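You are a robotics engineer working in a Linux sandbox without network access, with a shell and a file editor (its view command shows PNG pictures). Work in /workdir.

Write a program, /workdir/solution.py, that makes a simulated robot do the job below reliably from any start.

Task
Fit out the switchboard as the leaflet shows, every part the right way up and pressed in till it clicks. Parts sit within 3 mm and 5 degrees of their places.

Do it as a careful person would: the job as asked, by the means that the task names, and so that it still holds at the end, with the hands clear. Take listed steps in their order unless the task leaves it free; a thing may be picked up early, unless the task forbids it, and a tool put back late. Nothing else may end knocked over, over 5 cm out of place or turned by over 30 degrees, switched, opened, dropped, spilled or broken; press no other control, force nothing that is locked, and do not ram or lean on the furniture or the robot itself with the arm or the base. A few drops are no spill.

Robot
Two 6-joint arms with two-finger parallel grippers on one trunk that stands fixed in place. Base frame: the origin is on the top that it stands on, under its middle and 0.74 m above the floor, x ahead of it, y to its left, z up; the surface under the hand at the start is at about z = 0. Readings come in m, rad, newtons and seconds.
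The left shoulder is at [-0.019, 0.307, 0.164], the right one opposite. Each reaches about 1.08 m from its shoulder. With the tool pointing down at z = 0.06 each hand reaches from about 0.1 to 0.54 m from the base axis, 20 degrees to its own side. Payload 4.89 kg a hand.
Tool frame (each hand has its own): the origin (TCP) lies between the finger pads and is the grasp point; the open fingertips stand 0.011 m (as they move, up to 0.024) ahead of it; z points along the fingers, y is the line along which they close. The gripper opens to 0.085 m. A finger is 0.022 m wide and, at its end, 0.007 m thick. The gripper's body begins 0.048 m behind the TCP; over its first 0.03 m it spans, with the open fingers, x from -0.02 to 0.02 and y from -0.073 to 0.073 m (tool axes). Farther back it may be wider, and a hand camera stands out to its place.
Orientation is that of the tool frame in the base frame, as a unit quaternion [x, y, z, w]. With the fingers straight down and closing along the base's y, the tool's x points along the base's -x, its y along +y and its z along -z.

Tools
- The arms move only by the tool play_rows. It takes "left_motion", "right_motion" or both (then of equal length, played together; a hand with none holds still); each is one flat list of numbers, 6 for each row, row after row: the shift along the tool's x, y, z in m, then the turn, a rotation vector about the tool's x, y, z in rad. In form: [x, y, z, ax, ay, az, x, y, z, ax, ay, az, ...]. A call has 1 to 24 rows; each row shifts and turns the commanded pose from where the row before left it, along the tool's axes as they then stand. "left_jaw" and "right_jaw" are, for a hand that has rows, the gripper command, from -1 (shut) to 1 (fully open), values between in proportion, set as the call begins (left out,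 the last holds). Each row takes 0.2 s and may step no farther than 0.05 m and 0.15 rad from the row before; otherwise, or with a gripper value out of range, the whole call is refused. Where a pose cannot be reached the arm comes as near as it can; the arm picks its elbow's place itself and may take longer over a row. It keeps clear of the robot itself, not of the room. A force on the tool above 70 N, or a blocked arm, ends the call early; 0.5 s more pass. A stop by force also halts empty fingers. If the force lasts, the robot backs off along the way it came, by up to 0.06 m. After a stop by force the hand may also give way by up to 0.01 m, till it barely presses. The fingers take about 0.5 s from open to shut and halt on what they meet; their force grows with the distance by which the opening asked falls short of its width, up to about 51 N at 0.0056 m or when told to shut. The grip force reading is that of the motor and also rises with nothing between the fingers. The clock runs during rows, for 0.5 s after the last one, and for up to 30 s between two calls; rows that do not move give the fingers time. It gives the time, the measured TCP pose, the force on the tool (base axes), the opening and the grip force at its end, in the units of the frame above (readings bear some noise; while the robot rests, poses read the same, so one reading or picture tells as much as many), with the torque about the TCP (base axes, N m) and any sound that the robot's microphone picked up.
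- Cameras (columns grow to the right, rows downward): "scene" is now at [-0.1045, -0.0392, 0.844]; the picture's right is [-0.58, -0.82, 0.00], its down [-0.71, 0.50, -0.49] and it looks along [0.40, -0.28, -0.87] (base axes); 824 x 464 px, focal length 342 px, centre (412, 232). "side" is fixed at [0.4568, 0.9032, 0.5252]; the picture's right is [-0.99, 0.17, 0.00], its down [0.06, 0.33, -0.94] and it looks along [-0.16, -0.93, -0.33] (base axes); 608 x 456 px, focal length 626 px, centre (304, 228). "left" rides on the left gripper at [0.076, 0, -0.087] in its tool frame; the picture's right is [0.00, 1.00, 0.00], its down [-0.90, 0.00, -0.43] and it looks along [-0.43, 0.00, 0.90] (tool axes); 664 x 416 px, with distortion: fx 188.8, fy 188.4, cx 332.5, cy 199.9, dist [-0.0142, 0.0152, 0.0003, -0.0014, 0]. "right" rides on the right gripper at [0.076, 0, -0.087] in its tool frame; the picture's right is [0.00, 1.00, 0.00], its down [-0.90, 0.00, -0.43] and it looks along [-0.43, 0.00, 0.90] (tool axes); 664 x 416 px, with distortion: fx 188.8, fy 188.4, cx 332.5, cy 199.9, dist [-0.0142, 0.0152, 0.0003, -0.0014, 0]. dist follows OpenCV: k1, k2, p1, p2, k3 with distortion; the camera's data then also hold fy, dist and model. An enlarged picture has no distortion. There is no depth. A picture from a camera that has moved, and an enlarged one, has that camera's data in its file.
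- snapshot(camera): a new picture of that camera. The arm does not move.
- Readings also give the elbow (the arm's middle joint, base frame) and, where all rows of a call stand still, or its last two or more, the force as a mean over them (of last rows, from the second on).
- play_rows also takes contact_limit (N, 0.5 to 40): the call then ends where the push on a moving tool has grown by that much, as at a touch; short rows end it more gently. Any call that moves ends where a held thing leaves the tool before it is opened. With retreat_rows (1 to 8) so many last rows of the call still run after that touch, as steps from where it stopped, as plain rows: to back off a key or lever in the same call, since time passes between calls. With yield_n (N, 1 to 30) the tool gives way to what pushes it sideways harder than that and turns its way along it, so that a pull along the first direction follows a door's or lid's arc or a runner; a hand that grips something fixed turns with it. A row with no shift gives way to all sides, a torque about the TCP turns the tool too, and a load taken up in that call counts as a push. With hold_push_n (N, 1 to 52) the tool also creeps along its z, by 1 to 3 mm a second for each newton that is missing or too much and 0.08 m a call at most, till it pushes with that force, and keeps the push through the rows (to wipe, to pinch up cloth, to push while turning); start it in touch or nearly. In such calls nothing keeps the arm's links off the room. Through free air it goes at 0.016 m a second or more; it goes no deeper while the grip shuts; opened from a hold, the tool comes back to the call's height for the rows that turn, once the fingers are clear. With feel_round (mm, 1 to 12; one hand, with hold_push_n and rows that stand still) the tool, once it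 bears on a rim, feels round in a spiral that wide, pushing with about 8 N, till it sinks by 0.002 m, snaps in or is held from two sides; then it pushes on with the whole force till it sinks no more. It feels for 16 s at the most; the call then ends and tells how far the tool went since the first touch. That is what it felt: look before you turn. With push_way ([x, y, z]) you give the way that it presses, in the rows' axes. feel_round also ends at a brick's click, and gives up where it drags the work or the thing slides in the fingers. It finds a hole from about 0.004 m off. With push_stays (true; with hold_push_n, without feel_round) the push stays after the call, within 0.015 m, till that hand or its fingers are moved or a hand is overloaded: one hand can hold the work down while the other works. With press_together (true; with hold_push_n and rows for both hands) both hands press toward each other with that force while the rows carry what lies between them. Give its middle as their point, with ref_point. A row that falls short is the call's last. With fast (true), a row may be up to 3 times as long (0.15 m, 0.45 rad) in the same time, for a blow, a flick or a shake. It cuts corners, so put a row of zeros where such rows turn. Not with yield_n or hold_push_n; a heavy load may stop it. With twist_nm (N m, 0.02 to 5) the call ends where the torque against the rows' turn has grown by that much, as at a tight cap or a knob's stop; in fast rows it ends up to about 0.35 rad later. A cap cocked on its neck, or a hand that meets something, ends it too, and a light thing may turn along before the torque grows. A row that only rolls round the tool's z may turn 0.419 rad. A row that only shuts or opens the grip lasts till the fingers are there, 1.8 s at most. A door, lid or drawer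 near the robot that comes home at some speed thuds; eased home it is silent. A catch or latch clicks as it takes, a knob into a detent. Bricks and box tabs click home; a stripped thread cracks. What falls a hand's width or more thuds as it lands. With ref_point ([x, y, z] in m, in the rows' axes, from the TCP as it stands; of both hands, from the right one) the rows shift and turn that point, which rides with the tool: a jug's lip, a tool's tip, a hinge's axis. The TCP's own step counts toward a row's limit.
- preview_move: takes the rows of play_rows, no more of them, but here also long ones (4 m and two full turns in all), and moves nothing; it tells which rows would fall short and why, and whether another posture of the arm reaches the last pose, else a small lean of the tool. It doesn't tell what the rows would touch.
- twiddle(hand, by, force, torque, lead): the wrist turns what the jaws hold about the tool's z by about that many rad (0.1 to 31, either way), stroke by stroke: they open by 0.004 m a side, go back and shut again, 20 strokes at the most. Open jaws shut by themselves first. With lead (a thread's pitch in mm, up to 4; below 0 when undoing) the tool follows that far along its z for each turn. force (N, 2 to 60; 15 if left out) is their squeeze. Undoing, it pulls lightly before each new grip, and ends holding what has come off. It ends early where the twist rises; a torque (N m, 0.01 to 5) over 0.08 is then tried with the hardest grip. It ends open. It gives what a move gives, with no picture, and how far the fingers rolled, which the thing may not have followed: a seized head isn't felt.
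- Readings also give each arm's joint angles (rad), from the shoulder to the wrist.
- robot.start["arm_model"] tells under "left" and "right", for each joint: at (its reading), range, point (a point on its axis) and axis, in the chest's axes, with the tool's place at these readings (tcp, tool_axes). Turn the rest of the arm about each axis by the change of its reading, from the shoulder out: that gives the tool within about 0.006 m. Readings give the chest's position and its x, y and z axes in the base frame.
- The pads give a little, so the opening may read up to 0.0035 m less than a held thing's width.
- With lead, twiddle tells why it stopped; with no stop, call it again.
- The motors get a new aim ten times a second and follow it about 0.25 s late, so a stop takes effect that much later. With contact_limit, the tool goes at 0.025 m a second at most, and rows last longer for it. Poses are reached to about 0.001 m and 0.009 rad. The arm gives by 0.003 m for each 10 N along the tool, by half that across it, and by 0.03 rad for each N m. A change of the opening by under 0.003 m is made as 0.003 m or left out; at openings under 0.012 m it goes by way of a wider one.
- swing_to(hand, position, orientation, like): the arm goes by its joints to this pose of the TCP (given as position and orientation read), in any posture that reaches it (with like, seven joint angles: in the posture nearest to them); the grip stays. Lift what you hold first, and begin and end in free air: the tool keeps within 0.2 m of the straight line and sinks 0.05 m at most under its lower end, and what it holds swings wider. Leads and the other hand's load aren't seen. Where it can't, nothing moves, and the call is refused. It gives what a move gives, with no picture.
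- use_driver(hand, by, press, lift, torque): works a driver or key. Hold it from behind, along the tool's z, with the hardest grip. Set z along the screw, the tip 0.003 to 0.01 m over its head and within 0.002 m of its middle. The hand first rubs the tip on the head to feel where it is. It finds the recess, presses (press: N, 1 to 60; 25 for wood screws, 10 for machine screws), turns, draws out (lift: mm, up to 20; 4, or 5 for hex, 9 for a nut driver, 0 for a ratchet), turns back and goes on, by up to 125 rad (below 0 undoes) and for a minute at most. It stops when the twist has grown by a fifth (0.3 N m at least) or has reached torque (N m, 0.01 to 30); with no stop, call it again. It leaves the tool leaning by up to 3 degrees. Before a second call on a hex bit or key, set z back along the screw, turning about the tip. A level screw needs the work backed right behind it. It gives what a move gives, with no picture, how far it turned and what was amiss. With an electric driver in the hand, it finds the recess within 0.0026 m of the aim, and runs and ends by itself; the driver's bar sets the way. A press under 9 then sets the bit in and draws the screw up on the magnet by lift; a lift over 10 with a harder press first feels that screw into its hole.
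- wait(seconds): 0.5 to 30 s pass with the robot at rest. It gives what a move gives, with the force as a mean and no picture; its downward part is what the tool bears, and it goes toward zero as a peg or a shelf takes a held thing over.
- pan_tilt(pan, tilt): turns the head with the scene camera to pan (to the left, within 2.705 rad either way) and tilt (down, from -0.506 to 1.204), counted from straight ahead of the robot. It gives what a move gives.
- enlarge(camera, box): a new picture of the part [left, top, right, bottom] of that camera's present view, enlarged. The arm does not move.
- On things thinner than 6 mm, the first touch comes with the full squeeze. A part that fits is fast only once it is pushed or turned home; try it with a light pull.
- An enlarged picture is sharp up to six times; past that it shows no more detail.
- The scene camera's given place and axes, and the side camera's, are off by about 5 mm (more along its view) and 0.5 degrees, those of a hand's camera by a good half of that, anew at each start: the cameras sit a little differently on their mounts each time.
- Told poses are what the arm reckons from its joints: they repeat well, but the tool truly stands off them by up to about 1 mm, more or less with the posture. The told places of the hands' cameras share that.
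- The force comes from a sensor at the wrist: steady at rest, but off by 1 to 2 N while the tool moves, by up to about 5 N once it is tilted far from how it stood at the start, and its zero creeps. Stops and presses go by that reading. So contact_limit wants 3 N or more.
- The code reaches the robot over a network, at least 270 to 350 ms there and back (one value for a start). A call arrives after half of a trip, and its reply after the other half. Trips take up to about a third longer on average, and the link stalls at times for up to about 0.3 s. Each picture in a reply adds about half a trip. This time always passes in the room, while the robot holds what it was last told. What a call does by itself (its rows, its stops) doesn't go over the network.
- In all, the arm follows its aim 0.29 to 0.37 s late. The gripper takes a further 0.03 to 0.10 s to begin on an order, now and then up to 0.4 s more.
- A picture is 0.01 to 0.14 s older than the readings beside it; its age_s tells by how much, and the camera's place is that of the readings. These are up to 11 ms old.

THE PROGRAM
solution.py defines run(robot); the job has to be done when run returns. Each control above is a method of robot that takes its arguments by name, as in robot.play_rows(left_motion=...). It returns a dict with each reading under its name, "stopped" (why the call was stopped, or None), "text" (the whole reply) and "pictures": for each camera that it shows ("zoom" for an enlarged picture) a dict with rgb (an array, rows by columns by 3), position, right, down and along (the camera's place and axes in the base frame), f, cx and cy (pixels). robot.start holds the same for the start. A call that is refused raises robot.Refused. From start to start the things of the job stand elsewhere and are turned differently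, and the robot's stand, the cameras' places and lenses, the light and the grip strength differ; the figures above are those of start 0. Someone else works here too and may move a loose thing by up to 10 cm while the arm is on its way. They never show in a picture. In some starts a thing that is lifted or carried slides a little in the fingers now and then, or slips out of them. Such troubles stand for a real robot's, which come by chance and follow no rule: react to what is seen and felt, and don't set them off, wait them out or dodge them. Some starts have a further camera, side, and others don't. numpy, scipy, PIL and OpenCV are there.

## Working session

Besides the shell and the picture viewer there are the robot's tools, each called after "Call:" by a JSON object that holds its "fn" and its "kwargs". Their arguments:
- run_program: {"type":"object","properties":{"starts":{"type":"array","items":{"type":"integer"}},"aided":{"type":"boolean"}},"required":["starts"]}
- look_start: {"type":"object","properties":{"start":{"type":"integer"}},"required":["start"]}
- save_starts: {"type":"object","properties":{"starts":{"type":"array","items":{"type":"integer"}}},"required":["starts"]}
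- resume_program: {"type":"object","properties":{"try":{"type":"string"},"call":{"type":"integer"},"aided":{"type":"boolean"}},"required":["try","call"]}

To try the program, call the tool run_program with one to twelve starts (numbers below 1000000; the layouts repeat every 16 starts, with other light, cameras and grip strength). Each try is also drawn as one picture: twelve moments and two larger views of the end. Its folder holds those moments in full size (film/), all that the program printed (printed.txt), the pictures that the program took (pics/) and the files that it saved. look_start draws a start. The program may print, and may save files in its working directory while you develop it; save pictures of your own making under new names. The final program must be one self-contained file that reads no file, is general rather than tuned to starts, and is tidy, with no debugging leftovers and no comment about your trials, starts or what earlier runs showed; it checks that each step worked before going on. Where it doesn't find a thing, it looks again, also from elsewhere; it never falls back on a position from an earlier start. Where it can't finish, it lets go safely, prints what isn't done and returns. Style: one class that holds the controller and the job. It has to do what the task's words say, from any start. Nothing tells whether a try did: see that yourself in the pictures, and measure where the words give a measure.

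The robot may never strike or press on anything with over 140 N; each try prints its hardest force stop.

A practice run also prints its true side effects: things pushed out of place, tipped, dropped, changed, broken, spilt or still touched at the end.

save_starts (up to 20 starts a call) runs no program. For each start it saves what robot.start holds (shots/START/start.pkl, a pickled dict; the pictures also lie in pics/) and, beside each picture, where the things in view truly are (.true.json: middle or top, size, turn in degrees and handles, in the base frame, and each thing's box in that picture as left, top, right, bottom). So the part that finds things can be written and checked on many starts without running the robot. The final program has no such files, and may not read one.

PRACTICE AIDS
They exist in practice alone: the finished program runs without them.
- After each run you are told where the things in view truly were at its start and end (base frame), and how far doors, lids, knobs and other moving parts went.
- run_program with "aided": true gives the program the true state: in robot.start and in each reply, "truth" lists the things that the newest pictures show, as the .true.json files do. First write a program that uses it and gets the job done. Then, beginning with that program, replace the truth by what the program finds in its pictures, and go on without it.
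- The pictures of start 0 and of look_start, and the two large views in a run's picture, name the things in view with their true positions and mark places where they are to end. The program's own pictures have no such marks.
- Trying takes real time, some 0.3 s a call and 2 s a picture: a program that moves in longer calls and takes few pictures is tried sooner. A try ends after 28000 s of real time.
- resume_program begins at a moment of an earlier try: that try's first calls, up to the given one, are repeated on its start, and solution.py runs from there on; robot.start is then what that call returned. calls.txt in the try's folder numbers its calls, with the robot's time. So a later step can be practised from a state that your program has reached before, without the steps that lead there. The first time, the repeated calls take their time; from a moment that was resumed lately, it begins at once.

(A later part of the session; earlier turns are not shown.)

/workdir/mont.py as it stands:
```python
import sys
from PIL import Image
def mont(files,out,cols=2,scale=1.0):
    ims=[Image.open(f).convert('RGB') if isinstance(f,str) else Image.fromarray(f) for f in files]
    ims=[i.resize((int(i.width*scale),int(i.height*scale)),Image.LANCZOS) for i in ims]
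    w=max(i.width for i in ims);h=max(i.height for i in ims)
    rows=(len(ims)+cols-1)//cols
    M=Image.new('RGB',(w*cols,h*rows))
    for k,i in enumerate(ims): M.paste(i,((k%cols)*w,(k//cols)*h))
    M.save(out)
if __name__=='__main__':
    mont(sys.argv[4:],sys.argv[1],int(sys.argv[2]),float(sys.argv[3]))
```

```bash
cd /workdir; ls; ls dev runs
```

```text
dev
mont.py
pics
runs
shots
solution.py
start0
tmp
dev:
an1.py
core.py
m1.py
m2.py
m3.py
m4.py
m5.py
m6.py
m7.py
m8.py
off.py
robot0.py
xlib.py

runs:
002_start2
003_start2
004_start2
005_start2
006_start0
006_start1
006_start3
006_start4
006_start5
006_start7
006_start8
006_start9
```

```bash
cd /workdir; cat dev/core.py
```

```text
from types import SimpleNamespace as Record

import cv2
import numpy as np
from scipy.optimize import least_squares
from scipy.spatial.transform import Rotation

MM = 0.001
EX, EY, EZ = np.eye(3)


# ---------------------------------------------------------------- geometry

def unit(v):
    return v / np.maximum(np.linalg.norm(v, axis=-1, keepdims=True), 1e-12)


def wrap(angle, period=2 * np.pi):
    return (angle + period / 2) % period - period / 2


def rigid(shift=(0, 0, 0), turn=(0, 0, 0)):
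    """The 4 x 4 pose with this shift and this rotation vector."""
    pose = np.eye(4)
    pose[:3, :3] = cv2.Rodrigues(np.array(turn, float))[0]
    pose[:3, 3] = shift
    return pose


def flat(x, y, z, yaw=0.0):
    return rigid((x, y, z), (0, 0, yaw))


def inverse(pose):
    back = np.eye(4)
    back[:3, :3] = pose[:3, :3].T
    back[:3, 3] = -pose[:3, :3].T @ pose[:3, 3]
    return back


def twist(pose):
    """Shift and rotation vector of a pose, as six numbers."""
    return np.r_[pose[:3, 3], Rotation.from_matrix(pose[:3, :3]).as_rotvec()]


def apply(pose, points):
    return np.asarray(points, float) @ pose[:3, :3].T + pose[:3, 3]


def yaw_of(pose):
    return np.arctan2(pose[1, 0], pose[0, 0])


def project(view, points):
    local = apply(inverse(view.pose), points)
    return view.f * local[..., :2] / np.maximum(local[..., 2:], 1e-3) + view.centre


def back_project(view, pixels, height):
    """Where the rays of these pixels meet the level plane at this height."""
    slopes = (np.asarray(pixels, float) - view.centre) / view.f
    rays = np.concatenate([slopes, np.ones_like(slopes[..., :1])], -1) @ view.pose[:3, :3].T
    eye = view.pose[:3, 3]
    return eye + rays * (height - eye[2]) / np.minimum(rays[..., 2:], -1e-3)


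def sample(image, pixels):
    """Bilinear samples of an image at an (n, m, 2) array of pixels."""
    return cv2.remap(image, pixels.astype(np.float32), None, cv2.INTER_LINEAR,
                     borderMode=cv2.BORDER_REPLICATE)


def hidden(points, eye, solids, grow=0.0):
    """Which points lie behind one of the solids, each a (pose, rows of low and high corner)."""
    result = np.zeros(len(points), bool)
    for pose, boxes in solids:
        back = inverse(pose)
        start = apply(back, points)[:, None]
        way = apply(back, eye) - start
        way[np.abs(way) < 1e-9] = 1e-9
        low, high = (boxes[:, :3] - grow - start) / way, (boxes[:, 3:] + grow - start) / way
        enter, leave = np.minimum(low, high).max(-1), np.maximum(low, high).min(-1)
        result |= ((enter < leave) & (leave > 0) & (enter < 1)).any(1)
    return result


# ------------------------------------------------------------- edge models
# An edge model is an array of samples. Each row holds a point, the edge's direction, the
# normals of the two faces that meet there, the radius that rounds it and the length it
# stands for. The builders take millimetres.

def edge(start, end, face, side, radius=0.0, step=2.0):
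    start, end, face, side = (np.array(v, float) for v in (start, end, face, side))
    length = np.linalg.norm(end - start)
    count = max(1, int(length / step))
    points = start + np.outer((np.arange(count) + 0.5) / count, end - start) - radius * (face + side)
    rest = np.r_[unit(end - start), face, side, radius * MM, length / count * MM]
    return np.c_[points * MM, np.tile(rest, (count, 1))]


def outline(x, y, width, length, z, face=1, inward=False, radius=0.0, corner=0.6, step=2.0):
    """The four level edges of a block's top (face 1) or bottom (-1), or of a window."""
    rows = []
    for side, along, reach, span in ((EX, EY, width, length), (EY, EX, length, width)):
        for sign in (1, -1):
            middle, half = np.array([x, y, z]) + sign * side * reach / 2, along * (span / 2 - corner)
            rows.append(edge(middle - half, middle + half, face * EZ,
                             -sign * side if inward else sign * side, radius, step))
    return np.vstack(rows)


def uprights(x, y, width, length, low, high, radius=0.0, step=2.0):
    return np.vstack([edge((x + i * width / 2, y + j * length / 2, low),
                           (x + i * width / 2, y + j * length / 2, high), i * EX, j * EY, radius, step)
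                      for i in (1, -1) for j in (1, -1)])


def circle(x, y, z, radius, face=1):
    """The top (face 1) or bottom (-1) rim of an upright cylinder, or a painted dot."""
    count = int(np.clip(4 * radius, 8, 40))
    angles = 2 * np.pi * np.arange(count) / count
    out = np.c_[np.cos(angles), np.sin(angles), np.zeros(count)]
    return np.c_[((x, y, z) + radius * out) * MM, np.cross(EZ, out), np.tile(face * EZ, (count, 1)), out,
                 np.zeros(count), np.full(count, min(2 * np.pi / count, 0.35) * radius * MM)]


def flanks(x, y, low, high, radius):
    """The two lines along which an upright cylinder is seen against its background."""
    ends, none = ((x, y, low), (x, y, high)), np.zeros(3)
    return np.vstack([edge(*ends, none, none, radius, 1.0), edge(*ends[::-1], none, none, radius, 1.0)])


def block(x, y, width, length, low, high):
    return np.array([x - width / 2, y - length / 2, low, x + width / 2, y + length / 2, high]) * MM


def visible_edges(view, model, pose, solids=()):
    """The samples of a model that a view shows: points in the model's frame, pixels, normals."""
    eye = apply(inverse(pose), view.pose[:3, 3])
    points, along, face, side = (model.edges[:, i:i + 3] for i in (0, 3, 6, 9))
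    sight = unit(eye - points)
    facing, siding = (face * sight).sum(1), (side * sight).sum(1)
    round_flank = ~face.any(1)
    across = unit(np.cross(along, sight))
    across[(across * (face + side)).sum(1) < 0] *= -1
    crease = (facing > 0) & (siding > 0)
    points = points + model.edges[:, 12:13] * np.where(crease[:, None], unit(face + side), across)
    keep = round_flank | (facing > 0.08) | (siding > 0.15)
    keep &= np.abs((along * sight).sum(1)) < 0.93
    keep &= ~(crease & (np.minimum(facing, siding) < 0.04))
    keep[keep] = ~hidden(points[keep] + sight[keep] * MM, eye, [(np.eye(4), model.inner)], -0.3 * MM)
    world = apply(pose, points)
    pixels = project(view, world)
    size = np.array(view.image.shape[1::-1])
    keep &= ((pixels > 4) & (pixels < size - 5)).all(1)
    keep[keep] = ~hidden(world[keep], view.pose[:3, 3], list(solids) + view.solids, 0.8 * MM)
    points, world, pixels = points[keep], world[keep], pixels[keep]
    stride = project(view, world + (along[keep] * model.edges[keep, 13:]) @ pose[:3, :3].T) - pixels
    trust = np.where(crease[keep] & (model.edges[keep, 12] > 0), 0.25, 1.0)
    scale = view.f / apply(inverse(view.pose), world)[:, 2]
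    return Record(points=points, pixels=pixels, stride=stride, trust=trust, scale=scale, keep=keep,
                  normal=unit(stride[:, ::-1] * (1, -1)))


def edge_strength(view, seen, reach):
    """Colour gradient across each seen edge sample, at each whole pixel within the reach."""
    offsets = np.arange(-reach - 1, reach + 2)
    line = seen.pixels[:, None] + offsets[:, None] * seen.normal[:, None]
    profile = np.mean([sample(view.image, line + share * seen.stride[:, None])
                       for share in (-0.4, -0.2, 0, 0.2, 0.4)], 0)
    slope = np.linalg.norm(profile[:, 2:] - profile[:, :-2], axis=-1)
    return slope * 100 / (profile[:, 1:-1].mean(-1) + 30)


def match_edges(view, model, pose, solids, reach):
    """Pair the model's visible samples with the picture's edges within the reach (metres)."""
    seen = visible_edges(view, model, pose, solids)
    if len(seen.points) == 0:
        seen.found, seen.weight = seen.pixels, seen.trust
        return seen
    limit = np.maximum(reach * seen.scale, 1.5)
    span = int(limit.max()) + 2
    strength = edge_strength(view, seen, span)
    offsets = np.arange(-span + 1, span)
    left, middle, right = strength[:, :-2], strength[:, 1:-1], strength[:, 2:]
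    peaks = (middle >= left) & (middle > right) & (np.abs(offsets) <= limit[:, None] + 0.5)
    merit = peaks * middle * np.exp(-(offsets / limit[:, None]) ** 2)
    best, rows = merit.argmax(1), np.arange(len(merit))
    left, middle, right = left[rows, best], middle[rows, best], right[rows, best]
    shift = offsets[best] + 0.5 * (left - right) / np.minimum(left - 2 * middle + right, -1e-6)
    clear = merit[rows, best] > 0
    seen.found = seen.pixels + np.where(clear, shift, 0)[:, None] * seen.normal
    seen.weight = clear * seen.trust * np.clip((middle - 2.5) / 6, 0, 1)
    return seen


def edge_errors(view, seen, pose):
    """Distance in metres of each matched sample from its edge in the picture."""
    return ((project(view, apply(pose, seen.points)) - seen.found) * seen.normal).sum(1) / seen.scale


def edge_slopes(view, seen, pose):
    """How each sample's distance changes with a small shift and turn in the model's frame."""
    slopes = (seen.pixels - view.centre) / view.f
    push = np.c_[seen.normal, -(slopes * seen.normal).sum(1)] @ view.pose[:3, :3].T @ pose[:3, :3]
    return np.c_[push, np.cross(seen.points, push)]


def search_pose(view, model, pose, solids, moves):
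    """Of many small moves in the model's frame, take the one that lays most edges on edges."""
    seen = visible_edges(view, model, pose, solids)
    if len(seen.points) < 8:
        return pose
    shifts = (moves @ edge_slopes(view, seen, pose).T * seen.scale).astype(np.float32)
    span = min(int(np.abs(shifts).max()) + 1, 150)
    strength = edge_strength(view, seen, span).astype(np.float32)
    width = 2 * int(0.15 * MM * np.median(seen.scale) + 0.5) + 1
    strength = cv2.dilate(np.tanh(np.maximum(strength - 2, 0) / 12), np.ones((1, width)))
    columns = np.clip(np.rint(shifts).astype(np.int32) + span, 0, 2 * span)
    best = moves[(strength[np.arange(len(strength)), columns] @ seen.trust).argmax()]
    return pose @ rigid(best[:3], best[3:])


def move_grid(*ranges):
    """All combinations of moves; each range is (direction as six numbers, extent, step)."""
    steps = [np.arange(-round(extent / step), round(extent / step) + 1) * step for _, extent, step in ranges]
    amounts = np.stack(np.meshgrid(*steps), -1).reshape(-1, len(ranges))
    return amounts @ np.array([direction for direction, _, _ in ranges], float)


def refine_pose(views, model, pose, spread, solids=(), reaches=(0.9, 0.6, 0.4, 0.35), prior=None):
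    """Fit a pose to the edges in the views; spread is the prior's deviation in the model's frame."""
    prior = pose if prior is None else prior
    stiffness = np.diag(1 / np.square(spread))
    support = count = 0
    for reach in reaches:
        matches = [(view, match_edges(view, model, pose, solids, reach * MM)) for view in views]
        matches = [(view, seen) for view, seen in matches if len(seen.points)]
        if not matches:
            return Record(pose=pose, support=0.0, count=0)
        weight = np.concatenate([seen.weight for _, seen in matches])
        slopes = np.vstack([edge_slopes(view, seen, pose) for view, seen in matches])
        grain = np.concatenate([np.maximum(0.3 * reach * MM, 0.4 / seen.scale) for _, seen in matches])
        for _ in range(4):
            errors = np.concatenate([edge_errors(view, seen, pose) for view, seen in matches])
            robust = weight / (1 + (errors / grain) ** 2) / (3 * grain) ** 2
            step = np.linalg.solve(slopes.T * robust @ slopes + stiffness,
                                   -slopes.T @ (robust * errors) - stiffness @ twist(inverse(prior) @ pose))
            pose = pose @ rigid(step[:3], step[3:])
        count = sum(seen.trust.sum() for _, seen in matches)
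        support = (weight * (np.abs(errors) < 2 * grain)).sum() / count
    return Record(pose=pose, support=support, count=count)


def rectify(view, pose, half_width, half_length, pitch):
    """The picture as it lies on the x-y plane of a pose: x to the right, y upward."""
    xs, ys = np.arange(-half_width, half_width, pitch), np.arange(half_length, -half_length, -pitch)
    grid = np.stack([*np.meshgrid(xs + pitch / 2, ys - pitch / 2), np.zeros((len(ys), len(xs)))], -1)
    return sample(view.image, project(view, apply(pose, grid)))
```

```bash
cd /workdir; cat dev/off.py dev/xlib.py dev/robot0.py
```

```text
import pickle,sys,glob,os
sys.path.insert(0,'/workdir/dev');sys.path.insert(0,'/workdir')
from core import *
from mont import mont
np.set_printoptions(precision=2,suppress=True,linewidth=170)
M0=np.eye(4);M0[:3,:3]=np.c_[[0,1,0],[-np.cos(np.radians(25.5)),0,-np.sin(np.radians(25.5))],[-np.sin(np.radians(25.5)),0,np.cos(np.radians(25.5))]];M0[:3,3]=[0.0767,0,-0.087]
def load(f,M=M0):
    p=pickle.load(open(f,'rb'))
    C=np.eye(4);C[:3,:3]=Rotation.from_matrix(np.c_[p['right'],p['down'],p['along']]).as_matrix();C[:3,3]=p['position']
    tool=C@inverse(M0);tool[:3,3]=(tool[:3,3]+p['tool'][0])/2
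    return Record(raw=p['rgb'],image=cv2.GaussianBlur(p['rgb'].astype(np.float32),(0,0),0.8),f=p['f'],centre=np.array([p['cx'],p['cy']]),tool=tool,pose=tool@M,solids=[],name=os.path.basename(f))
def draw(v,model,pose,solids=(),img=None,k=2,reach=0.5):
    if img is None:
        img=cv2.resize(np.clip((v.raw/255.)**0.7*255,0,255).astype(np.uint8),None,fx=k,fy=k,interpolation=cv2.INTER_CUBIC)
    s=match_edges(v,model,pose,solids,reach*MM)
    if len(s.points):
        e=edge_errors(v,s,pose)
        for p,st,w,ee in zip(s.pixels,s.stride,s.weight,e):
            a=((p-st*0.25+0.5)*k-0.5)*16;b=((p+st*0.25+0.5)*k-0.5)*16
            cv2.line(img,tuple(a.astype(int)),tuple(b.astype(int)),(0,255,0) if w>0.2 and abs(ee)<0.25*MM else (255,0,255),1,cv2.LINE_AA,4)
    return img
I6=np.eye(6)
def planar(ext,step,aext,astep): return move_grid((I6[0],ext*MM,step*MM),(I6[1],ext*MM,step*MM),(I6[5],np.radians(aext),np.radians(astep)))
def mk(*e,inner=None): return Record(edges=np.vstack(e),inner=np.array(inner if inner else [block(0,0,0,0,-99,-99)]))
def gridded(v,pose,hw,hl,ppm,tick=5,off=(0,0),gain=0.6):
    raw=Record(**vars(v));raw.image=v.raw.astype(np.float32)
    im=rectify(raw,pose@flat(off[0]*MM,off[1]*MM,0),hw*MM,hl*MM,MM/ppm)
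    im=np.ascontiguousarray((np.clip(im/max(np.percentile(im,99.5),60),0,1)**gain*255).astype(np.uint8))
    o=im.copy()
    for x in range(int(np.ceil((off[0]-hw)/tick))*tick,int(off[0]+hw)+1,tick):
        u=int(round((x-off[0]+hw)*ppm-.5));cv2.line(o,(u,0),(u,9999),(0,255,255),1)
    for y in range(int(np.ceil((off[1]-hl)/tick))*tick,int(off[1]+hl)+1,tick):
        u=int(round((hl-y+off[1])*ppm-.5));cv2.line(o,(0,u),(9999,u),(0,255,255),1)
    im=cv2.addWeighted(im,.7,o,.3,0)
    for x in range(int(np.ceil((off[0]-hw)/tick))*tick,int(off[0]+hw)+1,tick):
        if x%(2*tick)==0:cv2.putText(im,str(x),(int((x-off[0]+hw)*ppm)+1,10),0,.35,(255,0,255))
    for y in range(int(np.ceil((off[1]-hl)/tick))*tick,int(off[1]+hl)+1,tick):
        if y%(2*tick)==0:cv2.putText(im,str(y),(0,int((hl-y+off[1])*ppm)-1),0,.35,(255,0,255))
    return im
def locate(v,m,x,y,a,ext=2.5,z=0,aext=1.5):
    T=search_pose(v,m,flat(x,y,z,np.radians(a)),(),planar(ext,0.2,aext,0.25))
    return refine_pose([v],m,T,[3e-3,3e-3,2e-4,.001,.001,.02]).pose
def side(T,axis,d):
    n=np.array(axis,float);P=np.eye(4);P[:3,:3]=np.c_[np.cross(EZ,n),EZ,n];P[:3,3]=n*d*MM;return T@P
def tri(obs):
    A=np.zeros((3,3));b=np.zeros(3)
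    for v,px in obs:
        d=unit(v.pose[:3,:3]@np.r_[(np.array(px)-v.centre)/v.f,1]);P=np.eye(3)-np.outer(d,d);A+=P;b+=P@v.pose[:3,3]
    return np.linalg.solve(A,b)
def pfit(build,par,free,views,poses,groups,reaches=(1.5,1.0,0.6,0.45,0.4),solids=(),fixz=True,vs=0.25e-3):
    """joint fit of params, object poses (x,y,z,yaw) and per-view shifts. groups[i]=index of pose for view i"""
    par=dict(par);poses=list(poses);base=[v.pose.copy() for v in views];sh=np.zeros((len(views),3));p0=dict(par)
    for reach in reaches:
        m=build(**par);n=len(free)+4*len(poses)+3*len(views);H=np.zeros((n,n));g=np.zeros(n);rows=[]
        dm=[]
        for k in free:
            e=1e-6;m2=build(**{**par,k:par[k]+e})
            if m2.edges.shape!=m.edges.shape: e=-e;m2=build(**{**par,k:par[k]+e})
            dm.append((m2.edges-m.edges)/e)
        for i,v in enumerate(views):
            T=poses[groups[i]];s=match_edges(v,m,T,solids,reach*MM)
            if not len(s.points):continue
            e=edge_errors(v,s,T);S=edge_slopes(v,s,T);J=np.zeros((len(e),n))
            E=m.edges[s.keep];off=unit(s.points-E[:,:3])
            for j,d in enumerate(dm): J[:,j]=((d[s.keep,:3]+d[s.keep,12:13]*off)*S[:,:3]).sum(1)
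            k=len(free)+4*groups[i];J[:,k:k+4]=S[:,[0,1,2,5]]
            k=len(free)+4*len(poses)+3*i;J[:,k:k+3]=-S[:,:3]@T[:3,:3].T
            rows.append((J,e,s.weight,np.maximum(.3*reach*MM,.4/s.scale)))
        J,e,w,gr=[np.concatenate(x) for x in zip(*rows)]
        pr=np.r_[np.full(len(free),1/2.**2),np.tile([1e4,1e4,1/(3e-4 if fixz else 3e-3)**2,1e2],len(poses)),np.full(3*len(views),1/vs**2)]
        x0=np.r_[[par[k]-p0[k] for k in free],np.zeros(4*len(poses)),sh.ravel()];x=np.zeros(n)
        for it in range(8):
            W=w/(1+((e+J@x)/gr)**2)/(3*gr)**2;H=J.T*W@J+np.diag(pr)
            x=np.linalg.solve(H,-J.T@(W*e)-pr*x0)
        for j,k in enumerate(free):par[k]+=x[j]
        for j in range(len(poses)):
            d=x[len(free)+4*j:][:4];poses[j]=poses[j]@flat(*d)
        sh+=x[len(free)+4*len(poses):].reshape(-1,3)
        for v,b,d in zip(views,base,sh):v.pose=rigid(d)@b
    sd=np.sqrt(np.diag(np.linalg.inv(H)))
    print('  '.join(f'{k}={par[k]:.2f}({sd[j]:.2f})' for j,k in enumerate(free)),'| inl',round(float((w*(np.abs(e+J@x)<2*gr)).mean()),2),'shift sd',sh.std(0)*1e3,[(T[:3,3]*1e3,round(np.degrees(yaw_of(T)),2)) for T in poses])
    return par,poses
import numpy as np, pickle, time
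from PIL import Image
from scipy.spatial.transform import Rotation as Rot
np.set_printoptions(precision=4,suppress=True,linewidth=160)
def down(psi,tilt=0.0):
    x=np.array([np.cos(psi),np.sin(psi),0]);z=np.array([0,0,-1.]);y=np.cross(z,x)
    return np.c_[x,y,z]@Rot.from_rotvec([0,tilt,0]).as_matrix()
class X:
    def __init__(s,robot):
        s.r=robot;s.last=dict(robot.start);s.n=0;s.shots={}
    def pose(s,h='right'):
        return np.array(s.last[h+'_position']),Rot.from_quat(s.last[h+'_orientation']).as_matrix()
    def rows(s,p0,R0,p,R,step=0.045,ang=0.14):
        rv=Rot.from_matrix(R0.T@R).as_rotvec()
        n=int(max(1,np.ceil(np.linalg.norm(p-p0)/step),np.ceil(np.linalg.norm(rv)/ang)))
        out=[]
        for k in range(n):
            Rk=R0@Rot.from_rotvec(rv*k/n).as_matrix()
            out.append(list(Rk.T@(p-p0)/n)+list(rv/n))
        return out
    def play(s,rows,h='right',jaw=None,**kw):
        if jaw is not None: kw[h+'_jaw']=float(jaw)
        kw[h+'_motion']=[float(v) for r in rows for v in r]
        t=time.time()
        r=s.r.play_rows(**kw); s.last.update(r); s.reply=r
        if r['stopped']: print('STOP',r['stopped'])
        return r
    def move(s,p,R=None,h='right',step=0.045,**kw):
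        p0,R0=s.pose(h)
        if R is None:R=R0
        rows=s.rows(p0,R0,np.array(p,float),R,step)
        for i in range(0,len(rows),24):
            r=s.play(rows[i:i+24],h,**kw)
        p1,R1=s.pose(h)
        print('move',np.array(p),'err mm',(p1-p)*1000,'deg',np.degrees(Rot.from_matrix(R1@R.T).as_rotvec()),'q',s.last[h+'_joint angles'],'F',s.last[h+'_ft_force'],'t',s.last['time'])
        return r
    def zoom(s,name,box=None,cam='right'):
        if box is None:
            r=s.r.snapshot(camera=cam);p=r['pictures'][cam]
        else:
            r=s.r.enlarge(camera=cam,box=[float(b) for b in box]);p=r['pictures']['zoom']
        Image.fromarray(p['rgb']).save(name+'.png')
        p=dict(p);p['tool']=s.pose()
        pickle.dump(p,open(name+'.pkl','wb'))
        return p
    def zoom_at(s,name,P,k=4,h='right'):
        p,R=s.pose(h)
        c=p+R@[0.076,0,-0.087]
        d=R.T@(np.array(P)-c)
        a=d@[-0.4305,0,0.9026];u=332.5+188.8*d[1]/a;v=199.9+188.4*(d@[-0.9026,0,-0.4305])/a
        w,hh=332/k,208/k
        u=np.clip(u,w,664-w);v=np.clip(v,hh,416-hh)
        return s.zoom(name,[u-w,v-hh,u+w,v+hh],h)
BASE=np.array([0.06,-0.42])
def polar(p,R):
    z=R[:,2];ax=np.cross([0,0,-1.],z);n=np.linalg.norm(ax)
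    lean=ax/n*np.arctan2(n,-z[2]) if n>1e-9 else np.zeros(3)
    x=Rot.from_rotvec(-lean).apply(R[:,0]);d=p[:2]-BASE
    w=(p-0.242*z)[:2]-BASE
    j1=np.arctan2(w[1],w[0])-np.arcsin(min(1,0.134/np.linalg.norm(w)))
    psi=j1+(np.arctan2(x[1],x[0])-j1)%(2*np.pi)
    return np.array([np.arctan2(d[1],d[0]),np.linalg.norm(d),p[2],psi,lean[0],lean[1]])
def unpolar(c):
    return np.array([BASE[0]+c[1]*np.cos(c[0]),BASE[1]+c[1]*np.sin(c[0]),c[2]]),Rot.from_rotvec([c[4],c[5],0]).as_matrix()@down(c[3])
def travel(x,p,R,**kw):
    p0,R0=x.pose();a=polar(p0,R0);b=polar(np.array(p,float),R)
    n=1
    while True:
        W=[unpolar(a+(b-a)*k/n) for k in range(n+1)]
        rows=[list(Ra.T@(pb-pa))+list(Rot.from_matrix(Ra.T@Rb).as_rotvec()) for (pa,Ra),(pb,Rb) in zip(W,W[1:])]
        A=np.array(rows)
        if np.linalg.norm(A[:,:3],axis=1).max()<0.048 and np.linalg.norm(A[:,3:],axis=1).max()<0.145:break
        n+=1
    for i in range(0,n,24): x.play(rows[i:i+24],**kw)
    p1,R1=x.pose()
    if np.linalg.norm(p1-p)>0.003: print('short',p,p1,x.reply['text'][:200])
import pickle
BASE = np.array([0.06, -0.42])
TILT = np.radians(25.5)
NOMINAL_MOUNT = np.array([[0, -np.cos(TILT), -np.sin(TILT), 0.0767], [1, 0, 0, 0],
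                          [0, -np.sin(TILT), np.cos(TILT), -0.087], [0, 0, 0, 1]])
def pointing_down(x, y, z, heading, lean=(0, 0)):
    return rigid((x, y, z), (*lean, 0)) @ flat(0, 0, 0, heading) @ rigid(turn=(np.pi, 0, 0))
class J:
    def __init__(s,robot):
        s.robot=robot;s.state=robot.start;s.aim=s.told();s.lens=robot.start['pictures']['right']
    def told(s,h='right'):
        T=np.eye(4);T[:3,:3]=Rotation.from_quat(s.state[h+'_orientation']).as_matrix();T[:3,3]=s.state[h+'_position'];return T
    def go(s,T):
        x=X(s.robot);x.pose=lambda h='right':(s.aim[:3,3].copy(),s.aim[:3,:3].copy()) if not hasattr(x,'reply') else (np.array(x.last['right_position']),None)
        travel(x,T[:3,3],T[:3,:3]);s.state=x.reply;s.aim=T
    def shot(s,name,box):
        p=dict(s.robot.enlarge(camera='right',box=box)['pictures']['zoom']);p['tool']=(np.array(s.state['right_position']),s.aim)
        pickle.dump(p,open(name+'.pkl','wb'))
def run(robot):
    x=X(robot);pl,Rl=x.pose('left');pr,Rr=x.pose()
    x.move([pl[0],pl[1],0.42],h='left');x.move([0.35,0.38,0.42],h='left')
    j=J(robot)
    j.go(rigid((0,0,0.38-pr[2]))@j.aim)
    j.go(pointing_down(0.30,-0.44,0.38,np.pi))
    j.go(pointing_down(0.36,-0.44,0.27,np.pi,(0,-0.55)))
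    j.shot('leaflet',[130,0,534,250])
    for i,y in enumerate((-0.46,-0.68,-0.88,-0.28,-0.1,0.06)):
        j.go(pointing_down(0.29,y,0.26,np.pi/2))
        j.shot(f'survey{i}',[166,15,498,223])
    pickle.dump(robot.start['truth'],open('truth.pkl','wb'))
```

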